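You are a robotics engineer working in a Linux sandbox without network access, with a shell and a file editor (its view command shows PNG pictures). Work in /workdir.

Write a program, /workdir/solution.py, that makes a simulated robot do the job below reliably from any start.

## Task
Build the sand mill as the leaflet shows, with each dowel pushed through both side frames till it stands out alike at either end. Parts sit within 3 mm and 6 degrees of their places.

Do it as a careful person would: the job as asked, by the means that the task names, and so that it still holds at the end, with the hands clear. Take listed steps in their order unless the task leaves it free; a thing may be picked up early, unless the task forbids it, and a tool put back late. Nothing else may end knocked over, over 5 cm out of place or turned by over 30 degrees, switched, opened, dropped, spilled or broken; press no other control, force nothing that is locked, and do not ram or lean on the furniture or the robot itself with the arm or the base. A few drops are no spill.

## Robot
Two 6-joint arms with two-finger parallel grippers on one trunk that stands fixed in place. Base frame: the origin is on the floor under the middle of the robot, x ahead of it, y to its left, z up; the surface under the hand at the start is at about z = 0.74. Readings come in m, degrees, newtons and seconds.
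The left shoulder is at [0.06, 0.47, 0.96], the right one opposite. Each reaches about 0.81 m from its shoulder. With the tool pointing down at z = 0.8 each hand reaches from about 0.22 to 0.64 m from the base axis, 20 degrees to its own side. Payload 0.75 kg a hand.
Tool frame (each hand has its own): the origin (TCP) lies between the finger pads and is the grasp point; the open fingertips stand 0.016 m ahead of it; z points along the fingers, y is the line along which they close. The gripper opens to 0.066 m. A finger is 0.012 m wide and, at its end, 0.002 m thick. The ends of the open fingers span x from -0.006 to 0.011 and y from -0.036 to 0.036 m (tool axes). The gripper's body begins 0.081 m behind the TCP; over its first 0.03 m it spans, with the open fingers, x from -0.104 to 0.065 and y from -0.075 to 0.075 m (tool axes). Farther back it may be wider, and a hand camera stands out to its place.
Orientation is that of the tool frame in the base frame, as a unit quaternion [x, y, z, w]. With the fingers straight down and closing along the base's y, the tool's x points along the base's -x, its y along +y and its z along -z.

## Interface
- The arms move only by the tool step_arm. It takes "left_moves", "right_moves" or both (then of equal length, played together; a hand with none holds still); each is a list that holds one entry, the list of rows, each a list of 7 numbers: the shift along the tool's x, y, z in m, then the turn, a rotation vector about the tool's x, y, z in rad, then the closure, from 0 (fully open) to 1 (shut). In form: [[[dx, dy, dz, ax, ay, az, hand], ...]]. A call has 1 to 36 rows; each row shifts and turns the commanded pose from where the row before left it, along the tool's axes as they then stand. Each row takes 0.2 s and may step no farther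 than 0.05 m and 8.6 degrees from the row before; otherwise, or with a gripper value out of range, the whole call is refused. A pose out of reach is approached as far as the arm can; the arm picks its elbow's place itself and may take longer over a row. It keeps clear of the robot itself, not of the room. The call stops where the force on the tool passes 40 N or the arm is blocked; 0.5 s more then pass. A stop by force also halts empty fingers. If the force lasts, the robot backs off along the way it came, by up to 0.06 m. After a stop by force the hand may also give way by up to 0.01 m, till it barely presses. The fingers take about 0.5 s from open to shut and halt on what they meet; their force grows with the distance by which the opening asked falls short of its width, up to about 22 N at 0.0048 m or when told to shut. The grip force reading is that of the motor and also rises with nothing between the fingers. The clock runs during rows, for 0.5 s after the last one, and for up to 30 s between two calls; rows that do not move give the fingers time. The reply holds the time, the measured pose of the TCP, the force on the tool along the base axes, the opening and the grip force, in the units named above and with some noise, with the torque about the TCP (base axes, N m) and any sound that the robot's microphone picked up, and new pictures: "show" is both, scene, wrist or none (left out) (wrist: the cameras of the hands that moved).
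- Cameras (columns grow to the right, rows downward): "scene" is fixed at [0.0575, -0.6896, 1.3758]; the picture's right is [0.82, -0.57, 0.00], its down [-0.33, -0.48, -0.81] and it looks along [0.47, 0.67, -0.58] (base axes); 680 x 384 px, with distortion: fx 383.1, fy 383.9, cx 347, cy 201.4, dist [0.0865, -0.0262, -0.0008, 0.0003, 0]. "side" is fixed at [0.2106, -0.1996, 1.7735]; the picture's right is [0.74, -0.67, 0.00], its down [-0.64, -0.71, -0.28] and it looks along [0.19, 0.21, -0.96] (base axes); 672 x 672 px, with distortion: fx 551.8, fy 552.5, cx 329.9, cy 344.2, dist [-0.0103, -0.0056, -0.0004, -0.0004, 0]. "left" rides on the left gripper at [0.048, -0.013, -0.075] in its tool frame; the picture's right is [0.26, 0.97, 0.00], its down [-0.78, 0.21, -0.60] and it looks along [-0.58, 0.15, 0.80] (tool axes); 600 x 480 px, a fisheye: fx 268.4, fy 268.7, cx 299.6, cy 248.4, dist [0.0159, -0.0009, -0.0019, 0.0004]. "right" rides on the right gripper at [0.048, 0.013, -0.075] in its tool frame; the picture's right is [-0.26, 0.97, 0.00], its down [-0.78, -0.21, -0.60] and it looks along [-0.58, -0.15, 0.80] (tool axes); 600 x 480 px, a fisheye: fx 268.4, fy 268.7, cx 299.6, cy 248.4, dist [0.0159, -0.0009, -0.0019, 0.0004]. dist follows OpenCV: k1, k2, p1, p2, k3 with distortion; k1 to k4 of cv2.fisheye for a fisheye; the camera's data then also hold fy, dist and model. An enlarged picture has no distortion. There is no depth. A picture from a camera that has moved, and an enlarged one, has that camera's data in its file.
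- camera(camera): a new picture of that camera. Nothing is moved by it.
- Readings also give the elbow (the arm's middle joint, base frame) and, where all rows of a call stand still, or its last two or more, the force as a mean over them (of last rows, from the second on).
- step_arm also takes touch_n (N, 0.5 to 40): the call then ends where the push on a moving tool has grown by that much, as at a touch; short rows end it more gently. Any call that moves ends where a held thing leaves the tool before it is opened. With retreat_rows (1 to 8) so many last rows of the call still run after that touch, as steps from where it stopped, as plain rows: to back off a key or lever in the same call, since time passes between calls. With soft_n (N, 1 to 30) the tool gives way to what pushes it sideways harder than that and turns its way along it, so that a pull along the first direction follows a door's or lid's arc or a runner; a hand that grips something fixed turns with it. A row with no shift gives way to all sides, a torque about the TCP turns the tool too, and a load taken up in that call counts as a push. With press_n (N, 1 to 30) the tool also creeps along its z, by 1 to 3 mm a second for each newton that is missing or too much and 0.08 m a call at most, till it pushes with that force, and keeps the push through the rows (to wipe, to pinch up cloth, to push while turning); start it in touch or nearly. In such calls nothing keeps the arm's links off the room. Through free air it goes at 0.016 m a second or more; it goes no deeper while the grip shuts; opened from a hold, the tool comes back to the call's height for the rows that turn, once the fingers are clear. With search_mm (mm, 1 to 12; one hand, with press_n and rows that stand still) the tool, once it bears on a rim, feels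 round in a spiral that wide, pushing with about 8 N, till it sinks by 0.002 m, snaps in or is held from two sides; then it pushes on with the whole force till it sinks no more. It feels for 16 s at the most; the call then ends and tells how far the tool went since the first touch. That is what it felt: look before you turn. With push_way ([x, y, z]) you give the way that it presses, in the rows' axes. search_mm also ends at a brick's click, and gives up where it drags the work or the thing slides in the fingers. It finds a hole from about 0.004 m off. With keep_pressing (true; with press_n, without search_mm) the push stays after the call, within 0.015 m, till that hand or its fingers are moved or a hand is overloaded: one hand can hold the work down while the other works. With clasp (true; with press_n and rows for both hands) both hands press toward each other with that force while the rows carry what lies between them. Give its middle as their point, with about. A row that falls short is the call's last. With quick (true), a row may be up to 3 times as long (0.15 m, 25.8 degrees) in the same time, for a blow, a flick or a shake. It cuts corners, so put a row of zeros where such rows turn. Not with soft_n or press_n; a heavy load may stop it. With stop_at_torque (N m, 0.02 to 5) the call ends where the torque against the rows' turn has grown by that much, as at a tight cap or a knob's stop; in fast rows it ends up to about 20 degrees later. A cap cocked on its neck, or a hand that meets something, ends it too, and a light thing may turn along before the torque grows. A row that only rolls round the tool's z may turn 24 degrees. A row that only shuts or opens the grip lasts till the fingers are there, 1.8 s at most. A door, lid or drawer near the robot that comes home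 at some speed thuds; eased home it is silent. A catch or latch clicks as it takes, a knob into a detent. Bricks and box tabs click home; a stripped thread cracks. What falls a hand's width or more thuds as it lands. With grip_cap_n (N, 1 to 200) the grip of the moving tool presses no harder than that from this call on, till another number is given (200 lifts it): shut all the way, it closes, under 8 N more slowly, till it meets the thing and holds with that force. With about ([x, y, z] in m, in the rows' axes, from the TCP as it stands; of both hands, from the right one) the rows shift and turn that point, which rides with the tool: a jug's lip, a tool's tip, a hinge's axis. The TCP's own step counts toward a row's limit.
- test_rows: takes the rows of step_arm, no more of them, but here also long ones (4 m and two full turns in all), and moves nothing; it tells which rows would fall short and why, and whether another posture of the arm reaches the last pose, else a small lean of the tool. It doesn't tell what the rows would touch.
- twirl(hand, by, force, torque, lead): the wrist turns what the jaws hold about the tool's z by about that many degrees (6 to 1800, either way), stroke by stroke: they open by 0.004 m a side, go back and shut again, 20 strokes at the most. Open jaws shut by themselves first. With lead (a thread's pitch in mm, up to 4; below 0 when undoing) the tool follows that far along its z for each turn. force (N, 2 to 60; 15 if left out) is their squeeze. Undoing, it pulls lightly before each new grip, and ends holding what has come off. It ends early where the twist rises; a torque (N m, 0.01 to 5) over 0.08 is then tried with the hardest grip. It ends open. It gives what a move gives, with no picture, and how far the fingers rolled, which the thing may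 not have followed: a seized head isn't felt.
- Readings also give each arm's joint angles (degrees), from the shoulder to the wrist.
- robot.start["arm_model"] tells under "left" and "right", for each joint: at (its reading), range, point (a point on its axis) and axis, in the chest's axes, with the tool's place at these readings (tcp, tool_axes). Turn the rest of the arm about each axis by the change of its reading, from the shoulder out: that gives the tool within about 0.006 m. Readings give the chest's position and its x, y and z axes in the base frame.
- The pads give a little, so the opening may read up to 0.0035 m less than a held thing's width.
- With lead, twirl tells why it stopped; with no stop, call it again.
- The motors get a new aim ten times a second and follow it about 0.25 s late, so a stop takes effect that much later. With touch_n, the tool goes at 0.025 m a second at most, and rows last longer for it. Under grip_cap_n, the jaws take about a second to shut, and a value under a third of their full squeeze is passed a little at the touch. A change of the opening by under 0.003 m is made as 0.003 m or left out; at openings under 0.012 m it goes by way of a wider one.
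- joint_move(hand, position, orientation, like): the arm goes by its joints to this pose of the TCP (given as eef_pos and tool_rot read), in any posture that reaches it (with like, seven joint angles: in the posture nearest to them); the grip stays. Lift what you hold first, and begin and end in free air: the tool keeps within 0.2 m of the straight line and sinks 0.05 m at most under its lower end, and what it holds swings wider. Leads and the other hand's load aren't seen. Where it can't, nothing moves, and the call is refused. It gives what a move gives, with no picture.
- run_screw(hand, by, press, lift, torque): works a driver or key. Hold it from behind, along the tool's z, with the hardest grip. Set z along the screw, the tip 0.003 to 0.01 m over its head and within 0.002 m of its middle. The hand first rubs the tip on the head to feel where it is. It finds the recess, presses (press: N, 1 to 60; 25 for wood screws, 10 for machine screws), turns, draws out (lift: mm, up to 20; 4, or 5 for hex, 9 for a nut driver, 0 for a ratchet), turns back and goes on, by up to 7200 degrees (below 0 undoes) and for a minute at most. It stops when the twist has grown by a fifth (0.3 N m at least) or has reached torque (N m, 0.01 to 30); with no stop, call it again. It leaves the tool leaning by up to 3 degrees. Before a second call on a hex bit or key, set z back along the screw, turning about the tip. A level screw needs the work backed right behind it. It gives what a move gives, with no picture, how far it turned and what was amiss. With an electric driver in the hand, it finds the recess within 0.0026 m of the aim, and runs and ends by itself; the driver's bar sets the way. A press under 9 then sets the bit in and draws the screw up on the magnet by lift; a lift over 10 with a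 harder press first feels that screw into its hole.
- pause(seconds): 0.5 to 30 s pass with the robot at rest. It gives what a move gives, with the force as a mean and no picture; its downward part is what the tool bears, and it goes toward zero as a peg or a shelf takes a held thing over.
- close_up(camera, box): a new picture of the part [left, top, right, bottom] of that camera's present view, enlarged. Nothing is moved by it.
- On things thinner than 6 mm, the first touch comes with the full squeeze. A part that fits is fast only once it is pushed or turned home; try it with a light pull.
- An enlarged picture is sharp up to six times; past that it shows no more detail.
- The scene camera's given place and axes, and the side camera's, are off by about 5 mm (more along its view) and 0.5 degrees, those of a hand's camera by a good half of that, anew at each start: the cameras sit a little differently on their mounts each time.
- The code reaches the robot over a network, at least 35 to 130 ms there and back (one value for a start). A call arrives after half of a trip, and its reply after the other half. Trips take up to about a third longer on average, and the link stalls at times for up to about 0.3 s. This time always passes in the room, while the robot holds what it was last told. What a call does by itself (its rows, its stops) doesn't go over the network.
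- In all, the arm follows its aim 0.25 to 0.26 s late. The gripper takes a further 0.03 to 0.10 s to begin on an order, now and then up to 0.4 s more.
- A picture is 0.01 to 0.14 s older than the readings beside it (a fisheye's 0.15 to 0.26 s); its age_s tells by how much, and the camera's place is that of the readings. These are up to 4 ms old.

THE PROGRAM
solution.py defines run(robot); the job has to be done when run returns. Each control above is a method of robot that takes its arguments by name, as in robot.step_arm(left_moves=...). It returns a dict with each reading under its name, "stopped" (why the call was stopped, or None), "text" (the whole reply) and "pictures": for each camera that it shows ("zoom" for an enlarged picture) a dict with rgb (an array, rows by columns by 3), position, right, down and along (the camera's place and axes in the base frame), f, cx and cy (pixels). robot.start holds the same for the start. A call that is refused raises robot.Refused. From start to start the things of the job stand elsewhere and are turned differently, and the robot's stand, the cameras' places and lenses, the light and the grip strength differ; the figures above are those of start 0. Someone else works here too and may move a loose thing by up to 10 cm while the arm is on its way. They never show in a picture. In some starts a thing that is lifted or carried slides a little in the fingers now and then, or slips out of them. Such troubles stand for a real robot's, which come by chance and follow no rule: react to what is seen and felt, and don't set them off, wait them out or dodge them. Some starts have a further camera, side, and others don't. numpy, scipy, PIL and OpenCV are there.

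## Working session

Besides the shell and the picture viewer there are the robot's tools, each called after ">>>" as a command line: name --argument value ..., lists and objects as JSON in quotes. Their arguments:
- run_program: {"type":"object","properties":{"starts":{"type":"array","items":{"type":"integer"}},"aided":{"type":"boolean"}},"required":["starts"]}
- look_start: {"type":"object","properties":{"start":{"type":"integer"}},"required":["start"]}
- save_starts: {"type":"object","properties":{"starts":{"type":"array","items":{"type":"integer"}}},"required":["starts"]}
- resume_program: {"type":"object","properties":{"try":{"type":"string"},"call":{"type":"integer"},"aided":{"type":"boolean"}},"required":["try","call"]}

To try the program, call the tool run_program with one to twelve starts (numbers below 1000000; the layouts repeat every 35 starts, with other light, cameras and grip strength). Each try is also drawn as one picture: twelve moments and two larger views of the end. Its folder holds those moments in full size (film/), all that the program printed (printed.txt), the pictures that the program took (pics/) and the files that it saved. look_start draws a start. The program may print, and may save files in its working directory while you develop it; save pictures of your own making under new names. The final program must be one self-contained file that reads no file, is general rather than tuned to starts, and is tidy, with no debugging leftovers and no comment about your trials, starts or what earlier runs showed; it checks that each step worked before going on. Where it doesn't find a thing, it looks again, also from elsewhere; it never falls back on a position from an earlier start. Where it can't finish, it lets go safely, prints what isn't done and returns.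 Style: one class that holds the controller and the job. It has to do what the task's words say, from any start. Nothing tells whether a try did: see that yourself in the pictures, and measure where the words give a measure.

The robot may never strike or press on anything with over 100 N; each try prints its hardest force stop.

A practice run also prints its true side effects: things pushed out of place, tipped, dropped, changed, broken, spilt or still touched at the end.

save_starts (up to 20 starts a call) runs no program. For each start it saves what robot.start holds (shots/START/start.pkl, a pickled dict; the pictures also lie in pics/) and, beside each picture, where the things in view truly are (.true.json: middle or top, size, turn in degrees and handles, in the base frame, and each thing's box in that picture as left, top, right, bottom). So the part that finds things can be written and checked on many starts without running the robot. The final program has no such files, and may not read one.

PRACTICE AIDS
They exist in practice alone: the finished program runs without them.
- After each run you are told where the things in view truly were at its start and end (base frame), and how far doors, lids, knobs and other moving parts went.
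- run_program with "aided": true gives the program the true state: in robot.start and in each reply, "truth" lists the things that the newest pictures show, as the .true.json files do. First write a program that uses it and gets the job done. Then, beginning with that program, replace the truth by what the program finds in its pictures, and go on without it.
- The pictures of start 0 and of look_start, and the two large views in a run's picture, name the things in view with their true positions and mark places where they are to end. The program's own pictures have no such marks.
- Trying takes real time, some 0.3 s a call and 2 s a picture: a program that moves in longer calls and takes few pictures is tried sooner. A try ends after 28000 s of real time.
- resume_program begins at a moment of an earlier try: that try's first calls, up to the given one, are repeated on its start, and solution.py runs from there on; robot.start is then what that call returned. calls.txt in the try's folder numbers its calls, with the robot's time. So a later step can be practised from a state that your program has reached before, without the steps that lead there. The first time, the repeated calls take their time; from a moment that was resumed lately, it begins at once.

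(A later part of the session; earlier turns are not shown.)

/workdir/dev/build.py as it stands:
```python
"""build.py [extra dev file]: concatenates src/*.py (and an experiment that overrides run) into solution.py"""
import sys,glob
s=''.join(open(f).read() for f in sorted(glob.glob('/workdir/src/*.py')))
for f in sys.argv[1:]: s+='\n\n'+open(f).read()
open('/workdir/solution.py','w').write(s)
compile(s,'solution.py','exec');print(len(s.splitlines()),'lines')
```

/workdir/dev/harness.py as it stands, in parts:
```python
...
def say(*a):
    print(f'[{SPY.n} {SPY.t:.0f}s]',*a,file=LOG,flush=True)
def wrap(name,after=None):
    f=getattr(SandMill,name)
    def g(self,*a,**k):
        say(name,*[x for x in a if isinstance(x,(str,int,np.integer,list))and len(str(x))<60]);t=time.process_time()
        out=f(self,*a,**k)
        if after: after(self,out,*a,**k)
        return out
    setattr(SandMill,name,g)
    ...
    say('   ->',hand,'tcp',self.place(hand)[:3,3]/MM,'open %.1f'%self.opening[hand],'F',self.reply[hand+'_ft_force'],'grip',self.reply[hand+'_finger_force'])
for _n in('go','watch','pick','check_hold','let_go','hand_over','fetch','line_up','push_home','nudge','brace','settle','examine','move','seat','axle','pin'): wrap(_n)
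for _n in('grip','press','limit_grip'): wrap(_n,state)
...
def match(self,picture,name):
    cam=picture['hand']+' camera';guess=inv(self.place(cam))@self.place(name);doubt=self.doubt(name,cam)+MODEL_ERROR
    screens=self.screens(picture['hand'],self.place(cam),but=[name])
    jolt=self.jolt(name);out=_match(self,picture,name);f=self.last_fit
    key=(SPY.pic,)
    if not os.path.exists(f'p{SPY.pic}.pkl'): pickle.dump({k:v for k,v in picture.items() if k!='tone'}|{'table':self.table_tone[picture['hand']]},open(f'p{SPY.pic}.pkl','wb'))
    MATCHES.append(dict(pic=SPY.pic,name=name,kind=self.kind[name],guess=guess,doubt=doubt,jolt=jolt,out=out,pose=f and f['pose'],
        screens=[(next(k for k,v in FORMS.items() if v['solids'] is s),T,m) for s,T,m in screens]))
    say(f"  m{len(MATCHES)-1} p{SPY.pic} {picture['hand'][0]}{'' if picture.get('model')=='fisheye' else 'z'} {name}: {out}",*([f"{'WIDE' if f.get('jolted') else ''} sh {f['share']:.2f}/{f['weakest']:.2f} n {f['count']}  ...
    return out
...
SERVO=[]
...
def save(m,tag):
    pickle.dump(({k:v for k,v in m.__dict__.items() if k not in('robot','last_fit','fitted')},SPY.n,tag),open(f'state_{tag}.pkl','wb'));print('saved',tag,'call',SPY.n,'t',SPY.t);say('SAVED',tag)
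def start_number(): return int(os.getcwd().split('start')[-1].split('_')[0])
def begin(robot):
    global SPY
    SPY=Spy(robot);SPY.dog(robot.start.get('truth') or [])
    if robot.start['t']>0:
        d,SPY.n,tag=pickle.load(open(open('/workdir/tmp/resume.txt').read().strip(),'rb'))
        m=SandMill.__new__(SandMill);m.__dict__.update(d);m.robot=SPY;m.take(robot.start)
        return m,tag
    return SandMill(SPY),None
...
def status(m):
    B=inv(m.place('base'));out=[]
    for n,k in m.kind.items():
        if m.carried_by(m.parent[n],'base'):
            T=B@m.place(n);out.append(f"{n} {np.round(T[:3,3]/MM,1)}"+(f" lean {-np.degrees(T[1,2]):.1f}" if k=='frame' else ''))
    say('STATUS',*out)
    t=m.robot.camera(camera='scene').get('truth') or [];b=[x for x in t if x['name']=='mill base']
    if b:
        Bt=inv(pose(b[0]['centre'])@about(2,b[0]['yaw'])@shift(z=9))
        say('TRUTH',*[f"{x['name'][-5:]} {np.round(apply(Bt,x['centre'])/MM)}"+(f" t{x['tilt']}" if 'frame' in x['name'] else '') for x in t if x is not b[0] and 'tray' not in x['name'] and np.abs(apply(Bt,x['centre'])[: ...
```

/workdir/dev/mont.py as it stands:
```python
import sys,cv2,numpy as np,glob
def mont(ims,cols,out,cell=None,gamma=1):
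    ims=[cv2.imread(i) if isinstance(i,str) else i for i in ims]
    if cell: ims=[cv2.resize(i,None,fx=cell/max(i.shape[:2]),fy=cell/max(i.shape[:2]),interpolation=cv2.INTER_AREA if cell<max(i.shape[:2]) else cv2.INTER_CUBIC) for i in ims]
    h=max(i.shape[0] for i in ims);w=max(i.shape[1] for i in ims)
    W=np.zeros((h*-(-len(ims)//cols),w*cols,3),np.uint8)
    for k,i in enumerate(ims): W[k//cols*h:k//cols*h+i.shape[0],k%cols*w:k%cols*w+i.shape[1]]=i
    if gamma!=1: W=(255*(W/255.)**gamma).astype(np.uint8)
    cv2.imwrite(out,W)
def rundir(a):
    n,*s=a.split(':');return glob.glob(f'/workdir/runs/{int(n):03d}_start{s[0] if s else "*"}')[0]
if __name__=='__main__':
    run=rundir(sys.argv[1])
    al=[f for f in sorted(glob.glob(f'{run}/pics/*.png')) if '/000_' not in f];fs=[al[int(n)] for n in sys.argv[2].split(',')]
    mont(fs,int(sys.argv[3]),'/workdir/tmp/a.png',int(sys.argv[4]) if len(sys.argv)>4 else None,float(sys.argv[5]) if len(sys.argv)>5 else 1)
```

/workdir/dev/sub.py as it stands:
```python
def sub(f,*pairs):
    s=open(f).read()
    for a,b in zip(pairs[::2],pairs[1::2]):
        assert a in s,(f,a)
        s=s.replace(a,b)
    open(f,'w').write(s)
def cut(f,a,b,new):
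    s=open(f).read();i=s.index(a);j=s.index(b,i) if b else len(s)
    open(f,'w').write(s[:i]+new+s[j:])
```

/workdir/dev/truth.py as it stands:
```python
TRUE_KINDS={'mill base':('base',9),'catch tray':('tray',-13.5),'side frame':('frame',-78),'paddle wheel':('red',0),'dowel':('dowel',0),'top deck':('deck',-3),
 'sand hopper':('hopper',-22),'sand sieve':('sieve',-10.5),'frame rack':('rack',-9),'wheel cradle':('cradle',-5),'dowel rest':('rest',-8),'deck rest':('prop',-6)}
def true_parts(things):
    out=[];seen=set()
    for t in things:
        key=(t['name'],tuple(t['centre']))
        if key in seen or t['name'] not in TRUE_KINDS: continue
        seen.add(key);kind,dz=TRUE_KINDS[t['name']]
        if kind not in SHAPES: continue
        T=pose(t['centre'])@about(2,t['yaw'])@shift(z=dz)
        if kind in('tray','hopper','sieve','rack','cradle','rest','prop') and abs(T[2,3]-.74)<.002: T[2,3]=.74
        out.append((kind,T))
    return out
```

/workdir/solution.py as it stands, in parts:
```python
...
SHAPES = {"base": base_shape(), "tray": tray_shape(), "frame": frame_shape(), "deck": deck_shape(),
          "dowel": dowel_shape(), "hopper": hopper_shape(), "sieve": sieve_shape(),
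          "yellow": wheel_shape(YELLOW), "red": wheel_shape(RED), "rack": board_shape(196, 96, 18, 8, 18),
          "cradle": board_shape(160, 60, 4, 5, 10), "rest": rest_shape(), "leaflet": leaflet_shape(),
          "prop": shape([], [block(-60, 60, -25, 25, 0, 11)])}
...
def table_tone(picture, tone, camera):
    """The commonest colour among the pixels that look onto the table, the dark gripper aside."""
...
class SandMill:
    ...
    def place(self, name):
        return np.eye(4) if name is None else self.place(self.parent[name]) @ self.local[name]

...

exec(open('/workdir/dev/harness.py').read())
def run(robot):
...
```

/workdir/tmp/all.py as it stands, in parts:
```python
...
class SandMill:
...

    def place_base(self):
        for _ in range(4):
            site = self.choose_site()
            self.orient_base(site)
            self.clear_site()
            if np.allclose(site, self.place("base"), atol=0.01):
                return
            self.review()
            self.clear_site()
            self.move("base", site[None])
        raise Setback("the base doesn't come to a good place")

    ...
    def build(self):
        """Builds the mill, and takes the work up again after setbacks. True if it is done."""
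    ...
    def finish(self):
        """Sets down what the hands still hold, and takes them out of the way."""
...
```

```bash
cd /workdir && cat src/i_job.py
```

```text
    # ------------------------------------------------------------ the job

    def across_frames(self, x, z):
        """The pose midway between the frames at a place of their outline, its y leading through both."""
        a, b = (apply(self.place(name), np.array([x, 0, z]) * MM) for name in self.frames)
        base = self.place("base")[:3, :3]
        y = unit(a - b) * np.sign((a - b) @ base[:, 1])
        ahead = unit(np.cross(y, base[:, 2]))
        return pose((a + b) / 2, np.column_stack([ahead, y, np.cross(ahead, y)]))

    def turn_costs(self, hand, goal, away):
        """The turns that leave the held part as it is, and how hard it is to set it in each."""
        name = self.held(hand)
        turns = symmetries(self.kind[name], 5)
        cost = self.efforts(hand, goal @ turns @ inv(self.local[name]), self.opening[hand] + 1, 0,
                            self.obstacles(but=[name]), away)
        if np.isinf(cost.min()):
            self.hold[hand] = None
            raise Setback(f"the {name} lies badly in the fingers")
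        order = np.argsort(cost)[:np.isfinite(cost).sum()]
        return turns[order], cost[order]

    def offset(self, name, goal, way):
        """How far the part's leading end is beside its line into the goal, and how far it has to go."""
        points = SHAPES[self.kind[name]]["points"]
        ahead = points @ goal[:3, :3].T @ way
        points = points[ahead > ahead.max() - 13 * MM]
        rest = apply(goal, points) - apply(self.place(name), points)
        return norm(rest - np.outer(rest @ way, way)).max() / MM, (rest @ way).max() / MM

    def bring(self, hand, goal):
        """The pose of the tool at which the held part is at the goal."""
        return goal @ inv(self.local[self.held(hand)])

    def jostled(self, mm=0.7, lean=0.3):
        """Allows for the mill having given way to a touch: it slides, and its frames lean in their slots."""
        self.loosen("base", spread((mm, mm, 0.05), (0.03, 0.03, 0.4 * mm)))
        together, coupled = np.zeros(len(self.cover)), self.parent["deck"] == "base"
        for name in self.kind:
            if self.parent[name] == "base" and name != "tray":
                motion = np.r_[0, 0, 0, X] if name in self.frames else np.r_[-Y * self.local[name][2, 3], 0, 0, 0]
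                together[self.block[name]] = own = adjoint(inv(self.local[name])) @ motion * lean * DEG
                self.loosen(name, spread(0.1, 0.05) + np.outer(own, own) * (0.02 if coupled else 0.5))
        self.cover += np.outer(together, together)

    def line_up(self, hand, goal, way, distance, mates, mouth=None):
        """Brings the held part in line with the goal, that many millimetres before it, as both cameras see it."""
        name = self.held(hand)
        for _ in range(4):
            self.line(hand, self.bring(hand, pose(-distance * MM * way) @ goal()), 0.3)
            self.loosen(name, self.slip(name, 0.5, 1))
            before = self.offset(name, goal(), way)[0]
            if not any([self.look(eye, *mates, name, at=mouth)[-1] for eye in (OTHER[hand], hand)]):
                raise Setback(f"the {name} has slipped", name)
            say('   lined up',before,self.offset(name, goal(), way))
            if self.offset(name, goal(), way)[0] < 1.5:
                return

    def advance(self, hand, goal, depth, way=-Z):
        """Moves the held part that way to the goal; False if it is stopped. Around the mouth, which lies so many
        millimetres before the goal, it goes in small steps, and it enters only in line."""
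        name, stalls, waits = self.held(hand), 0, 0
        aside, left = self.offset(name, goal(), way)
        least = left
        while left > 1.2 and stalls < 3:
            wait = depth - 1 < left < depth + 6 and aside > 1.0 and waits < 6
            step = max(0, left - 14, min(left - 3, depth + 3) if left > depth - 4 else 0)
            to_go = max(left, depth + 2) if wait else step - 2 * stalls
            self.line(hand, self.bring(hand, pose(-to_go * MM * way) @ goal()), 0.12, to_go > depth - 2 and not stalls)
            aside, left = self.offset(name, goal(), way)
            waits, stalls, least = waits + wait, 0 if wait or least - left > 1 else stalls + 1, min(least, left)
            say('   advance %.1f -> %.1f aside %.1f'%(to_go,left,aside),self.reply[hand+'_ft_force'])
        return left < 3

    def enter(self, hand, goal, mates):
        """Brings the held dowel's tip into the hole of the nearer frame."""
        name, way = self.held(hand), goal()[:3, 1]
        for _ in range(5):
            self.line_up(hand, goal, way, 81, mates, apply(goal(), -0.028 * Y))
            self.advance(hand, lambda: goal() @ shift(y=-70.5), 5.5, way)
            self.jostled(0.7, 1.2)
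            self.loosen(name, self.slip(name, 0.5, 2))
            for eye in (OTHER[hand], hand):
                self.look(eye, *mates, name)
            say('   ENTERED',self.offset(name, goal(), way))
            if self.offset(name, goal(), way)[1] < 73.5:
                return
        raise Setback(f"the {name} doesn't find its hole")

    def feed(self, hand, goal, mates, end):
        """Pushes the held dowel on, a little at a time, till it has `end` millimetres to go. The hand only leads
        the dowel's rear end. Where it gets no farther, it circles as it goes, and so does a wheel in the other hand."""
        name, other, way = self.held(hand), OTHER[hand], goal()[:3, 1]
        wheel, turn = self.held(other), (inv(goal()) @ self.place(hand))[:3, :3]

        def to_go():
            return (goal() - self.place(name))[:3, 3] @ way / MM

        def aside():
            rest = (goal() - self.place(wheel))[:3, 3]
            return rest - rest @ way * way

        stalls, sag = 0, np.zeros(3)
        while to_go() > end:
            if stalls > 7:
                raise Setback(f"the {name} doesn't go through")
            before, radius = to_go(), (0, 1.2, 1.8, 2.4)[stalls % 4]
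            if wheel and before > 60 and norm(aside()) > 0.9 * MM:
                self.line(other, pose(aside()) @ self.place(other), 0.12, False)
            hold = shift(y=-40) @ pose(turn=turn) @ pose(-apply(self.local[name], -0.04 * Y))
            for _ in range(3):
                if to_go() < end - 1:
                    break
                if radius:
                    share = np.linspace(0, 1, 9)[1:]
                    x, z = radius * np.array([np.sin(7 * share), np.cos(7 * share)])
                    self.line(hand, goal() @ shift(y=-1.5 - to_go()) @ pose(-sag) @ hold, 0.12, False)
                    paths = {hand: goal() @ shift(x, 4 * share - to_go(), z) @ pose(-sag) @ hold}
                    if wheel:
                        paths[other] = pose(aside()) @ shift(z=2 * x * (1 - share)) @ self.place(other)
                    self.play(paths)
                else:
                    self.line(hand, goal() @ shift(y=3.5 - to_go()) @ pose(-sag) @ hold, 0.12, False)
                    rear = apply(inv(goal()) @ self.place(name), -0.04 * Y)
                    sag = np.clip(sag + 0.3 * rear * [1, 0, 1], -2 * MM, 2 * MM)
                say('   feed r%.1f'%radius,mmdeg(inv(goal())@self.place(name)@shift(y=-40))+[0,40,0,0,0,0],self.reply[hand+'_ft_force'],self.reply[other+'_ft_force'])
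            self.jostled(0.7, 1.2)
            self.loosen(name, self.slip(name, 0.5, 2))
            for eye in (other, hand):
                self.look(eye, *mates, name)
            say('   FED',mmdeg(inv(goal())@self.place(name)),wheel and np.round((inv(goal())@self.place(wheel))[:3,3]/MM,1),'lean',[round(self.lean(f),1) for f in self.frames],'base',mmdeg(self.place('base'))[[0,1,5]])
            stalls = stalls + 1 if to_go() > before - 3 else 0

    def seat(self, name, target, depth, mates, parent, force=4):
        """Sets a part straight down into its place, which it enters by that many millimetres."""
        away = (depth + 20) * MM * Z
        hand = self.fetch(name, self.worth(name, target()[None], away))
        turn = self.turn_costs(hand, target(), away)[0][0]
        tools = self.bring(hand, shift(z=[0, depth + 20]) @ target() @ turn)
        self.clear_for(hand, tools, None)
        self.go(hand, self.joints(hand, tools[1]))
        self.check_hold(hand)
        self.watch(OTHER[hand], apply(target(), SHAPES[self.kind[name]]["points"].mean(0) / 2), [name, *mates],
                   hand_shapes(hand, tools[0], self.opening[hand] + SLACK))
        if self.look(OTHER[hand], *mates, name, close=True)[0] is False:
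            raise Setback(f"the {mates[0]} isn't where it was", mates[0])
        for _ in range(3):
            self.line_up(hand, lambda: target() @ turn, -Z, depth + 6, mates)
            if self.advance(hand, lambda: target() @ turn, depth):
                self.press(hand, -force * Z)
            self.jostled()
            self.loosen(name, self.slip(name, 2, 1.5))
            for eye in (hand, OTHER[hand]):
                self.look(eye, *mates, name)
            if self.offset(name, target() @ turn, -Z)[1] < 3:
                break
            self.line(hand, shift(z=8) @ self.place(hand), 0.15, False)
        else:
            self.hold[hand] = None
            raise Setback(f"the {name} didn't go in")
        self.let_go(hand, parent, steady=target() @ turn if name in self.frames else None)
        self.fitted[name] = target
        self.jostled(0.7, 1.5)
        self.look(OTHER[hand], *mates, name, close=True)
        self.settle(name)

    def first_hold(self, name, target, away, hands):
        value = self.worth(name, target[None], away, hands)
        return {hand: np.where(np.arange(len(value[hand])) == 0, value[hand], np.inf) for hand in HANDS}

    def axle(self, dowel, hole, wheel):
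        """Holds a wheel between the frames and pushes a dowel through all three."""
        def target():
            return self.across_frames(*HOLES[hole])

        holder, pusher, along = self.holder, OTHER[self.holder], 0.11 * target()[:3, 1]
        self.review()
        self.clear_site()
        if self.best_grasp(wheel, self.first_hold(wheel, target(), 0.06 * Z, [holder]), [holder])[0] > 7:
            self.put_aside(wheel, holder)
        self.fetch(dowel, self.first_hold(dowel, target(), along, [pusher]))
        self.fetch(wheel, self.first_hold(wheel, target(), 0.06 * Z, [holder]))
        rolls, roll_costs = self.turn_costs(pusher, target(), along)
        pushing = self.joints(pusher, self.bring(pusher, target() @ rolls @ shift(y=-30)))
        best = (np.inf,)
        for turn, cost in zip(*self.turn_costs(holder, target(), 0.06 * Z)):
            shapes = [s for tool in self.bring(holder, shift(z=[0, 40]) @ target() @ turn) for s in hand_shapes(holder, tool, 52)]
            gap = self.gaps(pusher, pushing, boxes_of(shapes), 11)
            total = cost + roll_costs + 3 * np.maximum(1 - gap / 0.04, 0) ** 2
            if total.min() < best[0]:
                best = (total.min(), turn, rolls[total.argmin()], gap[total.argmin()])
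        _, turn, roll, gap = best
        say('   pair',best[0],gap)
        self.go(pusher, self.joints(pusher, self.bring(pusher, target() @ roll @ shift(y=-110))))
        self.check_hold(pusher)
        self.go(holder, self.joints(holder, self.bring(holder, self.across_frames(0, 165) @ turn)))
        self.check_hold(holder)
        self.look(holder, "base", *self.frames)
        way = (target() @ roll)[:3, 1]

        def waiting():
            return pose(-MM * way) @ target() @ turn

        self.line_up(holder, waiting, -Z, 62, self.frames)
        self.advance(holder, lambda: shift(z=26) @ waiting(), 14)
        self.line(pusher, self.bring(pusher, target() @ roll @ shift(y=-88)), 0.3)
        self.loosen(wheel, self.slip(wheel, 1, 2))
        for eye in (pusher, holder):
            self.look(eye, *self.frames, wheel, at=self.place(wheel)[:3, 3])
        if not self.advance(holder, waiting, 40):
            raise Setback(f"the {wheel} wheel didn't go in")
        for _ in range(2):
            self.loosen(wheel, self.slip(wheel, 0.2, 1))
            self.look(holder, *self.frames, wheel)
            self.trim(holder, self.bring(holder, waiting()), 0.7)
        say('   HOLDER gap',self.gaps(holder,self.q[holder],self.obstacles(but=[wheel]),self.opening[holder])/MM,'tool',mmdeg(inv(target())@self.place(holder)@shift(3.5,0,16)@about(0,180)),'lean',[round(self.lean(f),1) for f in self.frames])
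        for hand in HANDS:
            self.limit_grip(hand, 4)
        self.enter(pusher, lambda: target() @ roll, self.frames)
        self.feed(pusher, lambda: target() @ roll, ["base", *self.frames], 27)
        self.fitted[wheel] = self.fitted[dowel] = target
        self.let_go(holder, "base", 110)
        self.limit_grip(holder, 200)
        self.loosen(wheel, spread((1, 2, 1), (1, 15, 1)))
        self.brace(holder, way, dowel, self.sweep(pusher, way, 40))
        self.push_home(pusher, target, roll, ["base", *self.frames])

    def sweep(self, hand, way, length):
        """The room that a hand needs to go on that way for so many millimetres."""
        return [shape for share in (0.5, 1)
                for shape in hand_shapes(hand, pose(share * length * MM * way) @ self.place(hand), 24)]

    def push_home(self, hand, target, roll, mates):
        """Pushes a dowel on till its tip is through the far frame, and the rest of the way with the fingertips."""
        name = self.held(hand)
        self.feed(hand, lambda: target() @ roll, mates, 14)
        status(self)
        self.fitted[name] = target
        self.let_go(hand, "base", 25)
        self.limit_grip(hand, 200)
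        self.jostled(0.7, 1)
        self.loosen(name, spread((0.3, 1.5, 0.3), 0.5))
        self.nudge(name, [hand], braced=True)
        self.settle()

    def lean(self, frame):
        return (inv(self.place("base")) @ self.place(frame))[1, 2] / DEG

    def off_centre(self, dowel):
        return (inv(self.fitted[dowel]()) @ self.place(dowel))[1, 3] / MM

    def vagueness(self, name):
        """How far, in millimetres, a fitted part's ends may be from where they are thought to be in the mill."""
        kind = self.kind[name]
        scale = np.repeat([1, norm(SHAPES[kind]["points"]).max()], 3)
        if HOLDS[kind]["axis"] is not None:
            scale[3 + HOLDS[kind]["axis"]] = 0
        return np.sqrt((np.diag(self.doubt(name, "base")) * scale ** 2).max()) / MM

    def examine(self, *names):
        """Measures fitted parts against the base, from new places as long as one of them is in doubt."""
        for hand in HANDS:
            self.look(hand, "base", *names)
        for hand in HANDS * 2 + (None,):
            vague = [name for name in names if self.vagueness(name) > 0.8]
            say('   vague',[(n,round(self.vagueness(n),2)) for n in names])
            if not vague:
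                return
            if hand is None:
                raise Setback(f"the {vague[0]} isn't where it was put", vague[0])
            self.watch(hand, apply(self.place(vague[0]), SHAPES[self.kind[vague[0]]]["points"]).mean(0), ["base", *vague])
            self.look(hand, "base", *names, close=True)

    def brace_plan(self, hand, way, watched=None, keep_clear=()):
        """The cost, the tool's pose on the base, and the opening with which a hand would brace the mill.
        Bare frames are held by two tabs, each with one finger; later one finger holds the deck."""
        xs, middle, height, opening = ((-35, 0, 35), -5.3, 139, FULL_OPENING) if "deck" in self.fitted else (
            (-74, 74), 6, 157, 45.6)
        base = self.place("base")
        tips = shift(np.array(xs), np.sign(way @ base[:3, 1]) * middle, height)[:, None, None]
        tools = (tips @ about(1, range(-30, 31, 15))[:, None] @ about(0, 180) @ about(2, [0, 180])).reshape(-1, 4, 4)
        tools = tools @ shift(-3.5, 0, -16)
        beside = self.beside(way) @ base @ tools
        cost = self.efforts(hand, beside, opening - SLACK, 0, self.obstacles(more=keep_clear), 0 * Z)
        for k in np.flatnonzero(np.isfinite(cost)):
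            q = self.joints(hand, beside[k])
            cost[k] += 0.3 * np.abs(q - self.q[hand]).max()
            if watched:
                gap = self.gaps(hand, q, boxes_of(keep_clear), opening)
                cost[k] += 4 * max(1 - gap / 0.04, 0) ** 2 - 0.4 * self.insight(hand, beside[k], watched)
        return cost.min(), tools[cost.argmin()], opening

    def beside(self, way):
        """The shift that takes bracing fingers clear of frames which lean that way."""
        lean = max(self.lean(name) * np.sign(way @ self.place("base")[:3, 1]) for name in self.frames)
        return pose((5 * MM + 0.16 * DEG * (lean if "deck" in self.fitted else max(lean, 0))) * way)

    def brace(self, hand, way, watched=None, keep_clear=()):
        """Stands the frames upright and holds them against a push that way: leaning, they would clamp a dowel."""
        cost, tool, opening = self.brace_plan(hand, way, watched, keep_clear)
        if np.isinf(cost):
            raise Setback(f"the {hand} hand can't steady the frames")
        mates = [name for name in ("base", *self.frames, "deck") if name in self.fitted or name == "base"]
        if not watched:
            self.clear_for(hand, self.place("base") @ tool @ shift(z=[0, -45]), opening)
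        self.set_opening(hand, opening)
        self.go(hand, self.joints(hand, self.beside(way) @ self.place("base") @ tool @ shift(z=-45)), not watched)
        self.look(hand, *mates)
        for back in (18, 0):
            self.line(hand, self.beside(way) @ self.place("base") @ tool @ shift(z=-back), 0.3)
        self.line(hand, self.place("base") @ tool, 0.1, False)
        self.jostled(0.4, 2.5)
        for name in self.frames:
            if self.lean(name) * way @ self.place("base")[:3, 1] > 0:
                self.learn(self.rates(name, "base")[3:4], np.eye(1) / DEG ** 2, np.array([self.lean(name) / DEG]))
        self.look(hand, *mates)
        say('   braced',mmdeg(inv(self.place("base") @ tool)@self.place(hand)),'lean',[round(self.lean(f),1) for f in self.frames])

    def unbrace(self, hand, way):
        self.line(hand, pose(4 * MM * way) @ self.place(hand) @ shift(z=-3), 0.15)
        self.line(hand, self.place(hand) @ shift(z=-45), 0.4)
        self.jostled(0.3, 1.5)

    def nudge(self, dowel, hands=HANDS, braced=False):
        """Pushes a dowel by its end, with shut fingertips, till it stands out alike. Gripped, it would bind."""
        target, sign = self.fitted[dowel], -np.sign(self.off_centre(dowel))
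        way, turns = sign * target()[:3, 1], symmetries("dowel", 5)
        tips = turns[turns[:, 1, 1] * sign > 0] @ FINGERTIP

        def tool(to_go, tip):
            return pose(-to_go * MM * way) @ target() @ tip

        def left():
            return -sign * self.off_centre(dowel)

        costs = {hand: self.efforts(hand, tool(0, tips), -SLACK, 0, self.obstacles(but=[dowel]), (left() + 15) * MM * way)
                 + np.nan_to_num(np.abs(self.joints(hand, tool(0, tips)) - self.q[hand]).max(1)) * (4 if braced else 0.3)
                 for hand in hands}
        hand = min(hands, key=lambda h: costs[h].min())
        if np.isinf(costs[hand].min()):
            raise Setback(f"the end of the {dowel} is out of reach")
        tip, mates = tips[costs[hand].argmin()], ["base", *self.frames, dowel]
        self.set_opening(hand, 0)
        self.go(hand, self.joints(hand, tool(left() + 15, tip)), not braced)
        if not braced:
            self.brace(OTHER[hand], way, dowel, self.sweep(hand, way, left() + 15))
        for eye in (OTHER[hand], hand):
            self.look(eye, *mates, at=apply(self.place(dowel), np.zeros(3)) if eye != hand else None)
        self.trim(hand, tool(left() + 4, tip), 1.0)
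        for _ in range(10):
            say('   nudge left',left(),mmdeg(inv(tool(left(),tip))@self.place(hand)),'lean',[round(self.lean(f),1) for f in self.frames],self.reply[hand+'_ft_force'])
            if left() < 0.7:
                break
            self.line(hand, tool(max(left() - 8, 0.25 * left() - 0.5), tip), 0.1, False)
            pushed = max((self.place(hand) - tool(left(), tip))[:3, 3] @ way, 0)
            self.local[dowel] = inv(self.place("base")) @ pose(pushed * way) @ self.place(dowel)
            self.jostled(0.4, 0.7)
            self.loosen(dowel, spread((0.2, 1, 0.2), 0.2))
            for eye in (OTHER[hand], hand):
                self.look(eye, *mates)
        self.line(hand, tool(20, tip), 0.3)
        self.unbrace(OTHER[hand], way)

    def settle(self, *more):
        """Sees to it that the frames stand upright and the dowels stand out alike, and checks that the other
        parts sit in their places."""
        dowels = [name for name in self.dowels if name in self.fitted]
        names = [name for name in self.fitted if name in (*self.frames, *dowels, "deck", *more)]
        for _ in range(8):
            self.examine(*names)
            status(self)
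            lean = max(map(self.lean, self.frames), key=abs) if {*self.frames} <= {*names} else 0
            worst = max(dowels, key=lambda name: abs(self.off_centre(name)), default=None)
            if abs(lean) > 1.3:
                way = np.sign(lean) * self.place("base")[:3, 1]
                hand = min(HANDS, key=lambda h: self.brace_plan(h, way)[0])
                self.brace(hand, way)
                self.unbrace(hand, way)
            elif worst and abs(self.off_centre(worst)) > 1.7:
                self.nudge(worst)
            else:
                break
        else:
            raise Setback("the mill doesn't come straight")
        for name in more:
            off = inv(self.fitted[name]()) @ self.place(name)
            if name not in WHEELS and (norm(off[:3, 3]) > 2.8 * MM or off[2, 2] < np.cos(5 * DEG)):
                del self.fitted[name]
                raise Setback(f"the {name} doesn't sit in its place")

    def pin(self, dowel, hole):
        """Pushes a dowel through the tabs above the deck."""
        def target():
            return self.across_frames(*HOLES[hole])

        along = 0.11 * target()[:3, 1]
        hand = self.fetch(dowel, self.first_hold(dowel, target(), along, HANDS))
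        roll = self.turn_costs(hand, target(), along)[0][0]
        tools = self.bring(hand, target() @ roll @ shift(y=[0, -50, -100]))
        self.clear_for(hand, tools, None)
        self.go(hand, self.joints(hand, tools[2]))
        self.check_hold(hand)
        way = (target() @ roll)[:3, 1]
        self.brace(OTHER[hand], way, "deck", self.sweep(hand, way, 100))
        self.limit_grip(hand, 4)
        self.enter(hand, lambda: target() @ roll, ["deck", *self.frames])
        self.push_home(hand, target, roll, ["base", "deck", *self.frames])
```

```bash
cd /workdir && ls runs | tail -5; du -sh runs/035*/* 2>/dev/null | sort -h | tail -5; ls runs/035*/ | grep -v '^p[0-9]' | head -30; ls runs/035*/pics | head -8; ls runs/035*/pics | wc -l; cat dev/show.py dev/log.sh dev/lib.py
```

```text
015_start9
030_start3
030_start43
035_start38
035_start73
2.8M	runs/035_start38/film
3.0M	runs/035_start73/film
4.4M	runs/035_start73/matches.pkl
36M	runs/035_start38/pics
161M	runs/035_start73/pics
runs/035_start38/:
calls.txt
film
film.png
log.txt
matches.pkl
pics
printed.txt
servo.pkl
solution.py
state_f1.pkl
state_f2.pkl
state_init.pkl
state_wheels.pkl
state_yellow.pkl

runs/035_start73/:
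calls.txt
film
film.png
log.txt
matches.pkl
pics
printed.txt
servo.pkl
solution.py
state_a1.pkl
state_a2.pkl
state_deck.pkl
state_f1.pkl
runs/035_start38/pics:
000_left.json
000_left.png
000_right.json
000_right.png
000_scene.json
000_scene.png
000_side.json
897
"""show.py RUN[:START] m1,m2,.. cols [cell]: overlays of logged matches (guess yellow, fit magenta) -> tmp/a.png"""
import sys
exec(open('/workdir/dev/lib.py').read())
from mont import rundir
FORMS=dict(SHAPES,f1=FINGERS[1],f2=FINGERS[-1],pl=PALMS['left'],pr=PALMS['right'],link=LINK)
def load(run,k):
    M=pickle.load(open(run+'/matches.pkl','rb'))[k];p=pickle.load(open(f"{run}/p{M['pic']}.pkl",'rb'))
    p['tone']=tones(p['rgb'])-p['table']+np.float32([0,0,0 if p.get('model')=='fisheye' else .2])
    return M,p,[(FORMS[n]['solids'],T,m) for n,T,m in M['screens']]
if __name__=='__main__':
    run=rundir(sys.argv[1]);ims=[]
    for k in sys.argv[2].split(','):
        M,p,scr=load(run,int(k.strip('gwr')));T=M['guess'] if 'g' in k or M['pose'] is None else M['pose']
        im=draw(p,[] if 'r' in k else [(SHAPES[M['kind']],T,scr)],2,'w' not in k).copy();cv2.putText(im,k,(5,25),0,.9,(0,255,0),2);ims.append(im)
    mont(ims,int(sys.argv[3]),'/workdir/tmp/a.png',int(sys.argv[4]) if len(sys.argv)>4 else 600,.8)
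#!/bin/bash
# log.sh RUN[:START] from_call to_call [grep]
d=$(python3 -c "import sys;sys.path.insert(0,'/workdir/dev');from mont import rundir;print(rundir('$1'))")
grep -v "joints allow" $d/log.txt | awk -v a=${2:-0} -v b=${3:-99999} '{if(substr($1,1,1)=="["){n=substr($1,2)+0}; if(n>=a&&n<=b)print}' | sed -E 's/^\[([0-9]+) [0-9]+s\]/\1/; s/  */ /g; s/\[ /[/g; s/-?0\.([] ])/0\1/g; s/: True//; s/ sur / s/; s/ n / n/; s/ sh / /' | grep -E "${4:-.}" | grep -vE "^[0-9]+ go " | sed 's/np.float64//g; s/\(\.[0-9][0-9]\)[0-9]*/\1/g' | grep -vE '^ ' | cut -c1-${W:-150}
import sys,glob,pickle,time
sys.path.insert(0,'/workdir/dev');sys.path.insert(0,'/workdir')
open('/workdir/tmp/all.py','w').write(''.join(open(_f).read() for _f in sorted(glob.glob('/workdir/src/*.py'))))
exec(compile(open('/workdir/tmp/all.py').read(),'/workdir/tmp/all.py','exec'))
np.set_printoptions(precision=4,suppress=True,linewidth=200)
from mont import mont
def cam_T(p): return pose(p['position'],Rotation.from_matrix(np.array([p['right'],p['down'],p['along']]).T).as_matrix())
def mmdeg(T): return np.round(log(T)/np.r_[[MM]*3,[DEG]*3],2)
def draw(pic,items,scale=2,crop=True):
    im=cv2.resize(pic['rgb'][:,:,::-1],None,fx=scale,fy=scale,interpolation=cv2.INTER_CUBIC);al=[]
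    for sh,T,hide in items:
        m=marks(pic,sh,T,hide,10000)
        if m is None: continue
        for u,n in zip(m['pixel'],m['normal']):
            c=(u+.5)*scale-.5;t=np.array([-n[1],n[0]])*2
            cv2.line(im,tuple(((c-t)*16).astype(int)),tuple(((c+t)*16).astype(int)),(255,0,255) if scale>2 else (0,255,0),1 if scale>2 else 2,cv2.LINE_AA,4);al.append(c)
    if crop and al:
        a=np.maximum(np.min(al,0)-30,0).astype(int);b=(np.max(al,0)+30).astype(int);im=im[a[1]:b[1],a[0]:b[0]]
    return im
exec(open('/workdir/dev/truth.py').read())
from tools_layout import things as layout_things
class FakeRobot:
    def __init__(s,start): s.start=start
def set_q(m,q,opening):
    for h in HANDS:
        block=m.block[h];keep=np.exp(-np.abs(q[h]-m.q[h]).sum()/0.8)
        m.cover[block]*=keep;m.cover[:,block]*=keep
        m.loosen(h,(1-keep**2)*spread(.35,.1)+spread(.05,.015));m.local[h]=exp(keep*log(m.local[h]))
        m.local[h+' arm']=forward(q[h]+m.offsets[h]);m.q[h]=q[h];m.opening[h]=opening[h]
def fake(s):
    m=SandMill(FakeRobot(pickle.load(open(f'/workdir/shots/{s}/start.pkl','rb'))));n={}
    for kind,T in true_parts(layout_things(s)):
        n[kind]=n.get(kind,0)+1
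        m.add(kind+(f' {n[kind]}' if kind in('frame','dowel','red') else ''),None,T,spread(.5,.5),kind)
    return m
```

```bash
cd /workdir && ls runs/035_start73/pics | sed -n '9,16p;880,897p' | tr '\n' ' '; grep -m6 -E ' m[0-9]+ p' runs/035_start73/log.txt; grep -E ' m[0-9]+ p' runs/035_start73/log.txt | tail -2; head -5 runs/035_start73/calls.txt; cat dev/mont.py dev/truth.py
```

```text
008_left.json 008_left.png 012_right.json 012_right.png 014_zoom.json 014_zoom.png 019_right.json 019_right.png [6 16s]   m0 p1 l base: True  sh 0.92/0.86 n 282 sur 4 [-3.6  3.2  3.2 -1.4  2.5  1.4]
[9 26s]   m1 p2 r base: True  sh 0.88/0.76 n 210 sur 4 [ -4.1 -12.6  -4.   -2.4   0.4   3.8]
[10 26s]   m2 p3 rz base: True  sh 0.91/0.86 n 232 sur 3 [-0.3  0.4  0.2 -0.   0.1  0.1]
[14 37s]   m3 p5 r yellow: True  sh 0.69/0.44 n 125 sur 0 [-0.2 -0.6  1.3 -0.5 -0.3 -0.1]
[15 37s]   m4 p6 rz yellow: True  sh 0.58/0.14 n 172 sur 12 [ 0.7  0.9 -1.2  1.2  0.3  0.6]
[18 41s]   m5 p8 r red: True  sh 0.71/0.45 n 119 sur 0 [-0.5  0.5  0.8  0.2 -0.2  0.3]
[846 1070s]   m952 p342 r dowel 3: True  sh 0.91/0.76 n 64 sur 0 [0.1 0.  0.1 0.1 0.  0. ]
[846 1070s]   m953 p342 r dowel 4: True  sh 0.69/0.65 n 38 sur 0 [-0.   0.   0.  -0.  -0.  -0.1]
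1 0.8 s joint_move
2 4.9 s step_arm
3 5.7 s joint_move
4 9.9 s step_arm
5 15.7 s step_arm
import sys,cv2,numpy as np,glob
def mont(ims,cols,out,cell=None,gamma=1):
    ims=[cv2.imread(i) if isinstance(i,str) else i for i in ims]
    if cell: ims=[cv2.resize(i,None,fx=cell/max(i.shape[:2]),fy=cell/max(i.shape[:2]),interpolation=cv2.INTER_AREA if cell<max(i.shape[:2]) else cv2.INTER_CUBIC) for i in ims]
    h=max(i.shape[0] for i in ims);w=max(i.shape[1] for i in ims)
    W=np.zeros((h*-(-len(ims)//cols),w*cols,3),np.uint8)
    for k,i in enumerate(ims): W[k//cols*h:k//cols*h+i.shape[0],k%cols*w:k%cols*w+i.shape[1]]=i
    if gamma!=1: W=(255*(W/255.)**gamma).astype(np.uint8)
    cv2.imwrite(out,W)
def rundir(a):
    n,*s=a.split(':');return glob.glob(f'/workdir/runs/{int(n):03d}_start{s[0] if s else "*"}')[0]
if __name__=='__main__':
    run=rundir(sys.argv[1])
    al=[f for f in sorted(glob.glob(f'{run}/pics/*.png')) if '/000_' not in f];fs=[al[int(n)] for n in sys.argv[2].split(',')]
    mont(fs,int(sys.argv[3]),'/workdir/tmp/a.png',int(sys.argv[4]) if len(sys.argv)>4 else None,float(sys.argv[5]) if len(sys.argv)>5 else 1)
TRUE_KINDS={'mill base':('base',9),'catch tray':('tray',-13.5),'side frame':('frame',-78),'paddle wheel':('red',0),'dowel':('dowel',0),'top deck':('deck',-3),
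 'sand hopper':('hopper',-22),'sand sieve':('sieve',-10.5),'frame rack':('rack',-9),'wheel cradle':('cradle',-5),'dowel rest':('rest',-8),'deck rest':('prop',-6)}
def true_parts(things):
    out=[];seen=set()
    for t in things:
        key=(t['name'],tuple(t['centre']))
        if key in seen or t['name'] not in TRUE_KINDS: continue
        seen.add(key);kind,dz=TRUE_KINDS[t['name']]
        if kind not in SHAPES: continue
        T=pose(t['centre'])@about(2,t['yaw'])@shift(z=dz)
        if kind in('tray','hopper','sieve','rack','cradle','rest','prop') and abs(T[2,3]-.74)<.002: T[2,3]=.74
        out.append((kind,T))
    return out
```

```bash
cd /workdir && python3 - <<'E'
import sys;sys.path.insert(0,'dev')
from sub import sub,cut
sub('dev/harness.py',"pickle.dump({k:v for k,v in picture.items() if k!='tone'}|{'table':self.table_tone[picture['hand']]},open(f'p{SPY.pic}.pkl','wb'))","pass",
 "    key=(SPY.pic,)\n    if not os.path.exists(f'p{SPY.pic}.pkl'): pass\n","",
 "MATCHES.append(dict(pic=SPY.pic,","MATCHES.append(dict(pic=picture['number'],",
 "p{SPY.pic} {picture['hand'][0]}","p{picture['number']} {picture['hand'][0]}",
 "'seat','axle','pin'): wrap(_n)","'seat','axle','pin','put_aside','survey','find','review','recover','withdraw','clear_site','place_base','finish'): wrap(_n)",
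 "FORMS=dict(SHAPES","""PICS={}
_develop=SandMill.develop
def develop(self,hand,picture):
    out=_develop(self,hand,picture);out['number']=SPY.pic
    PICS[SPY.pic]={k:v for k,v in picture.items() if k!='rgb'}|{'table':self.table_tone[hand],'hand':hand,'eye':self.place(hand+' camera')}
    return out
SandMill.develop=develop
FORMS=dict(SHAPES""",
 "if k not in('robot','last_fit','fitted')},SPY.n,tag)","if k not in('robot','last_fit','fitted','lens','reply')}|{'fitted':list(m.fitted)},SPY.n,tag)")
sub('dev/show.py',"""p=pickle.load(open(f"{run}/p{M['pic']}.pkl",'rb'))""","p=pic(run,M['pic'])",
 "def load(run,k):","""def pic(run,n):
    fs=sorted((f for f in glob.glob(run+'/pics/*.png') if '/000_' not in f),key=lambda f:int(f.split('/')[-1].split('_')[0]))
    p=pickle.load(open(run+'/pics.pkl','rb'))[n];p['rgb']=cv2.imread(fs[n-1])[:,:,::-1].copy();return p
def load(run,k):""")
E
cat > dev/x_all.py <<'E'
exec(open('/workdir/dev/harness.py').read())
def dump():
    for n,v in(('matches',MATCHES),('pics',PICS),('servo',SERVO)): pickle.dump(v,open(n+'.pkl','wb'))
def checkpoint(name):
    f=getattr(SandMill,name)
    def g(self,*a,**k):
        try: return f(self,*a,**k)
        finally: save(self,f'{SPY.n}_{name}');dump()
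    setattr(SandMill,name,g)
for _n in('survey','place_base','seat','axle','pin','recover'): checkpoint(_n)
def run(robot):
    m,tag=begin(robot)
    try:
        done=m.build();m.finish()
        print('DONE' if done else 'NOT DONE',list(m.fitted),'t',SPY.t,'calls',SPY.n,'cpu',time.process_time())
    except Exception as e:
        print('FAILED',repr(e));say(traceback.format_exc())
    dump()
E
sed -i "s/;print('saved',tag,'call',SPY.n,'t',SPY.t);say('SAVED',tag)/;say('SAVED',tag)/" dev/harness.py
python3 - <<'E'
s=open('/workdir/dev/harness.py').read()
s=s.replace("    t=m.robot.camera(camera='scene').get('truth') or [];b=","    if 'truth' not in m.robot.start: return\n    t=m.robot.camera(camera='scene').get('truth') or [];b=")
open('/workdir/dev/harness.py','w').write(s)
E
python3 dev/build.py dev/x_all.py; python3 -m pyflakes solution.py 2>/dev/null | head
```

```text
2422 lines
```

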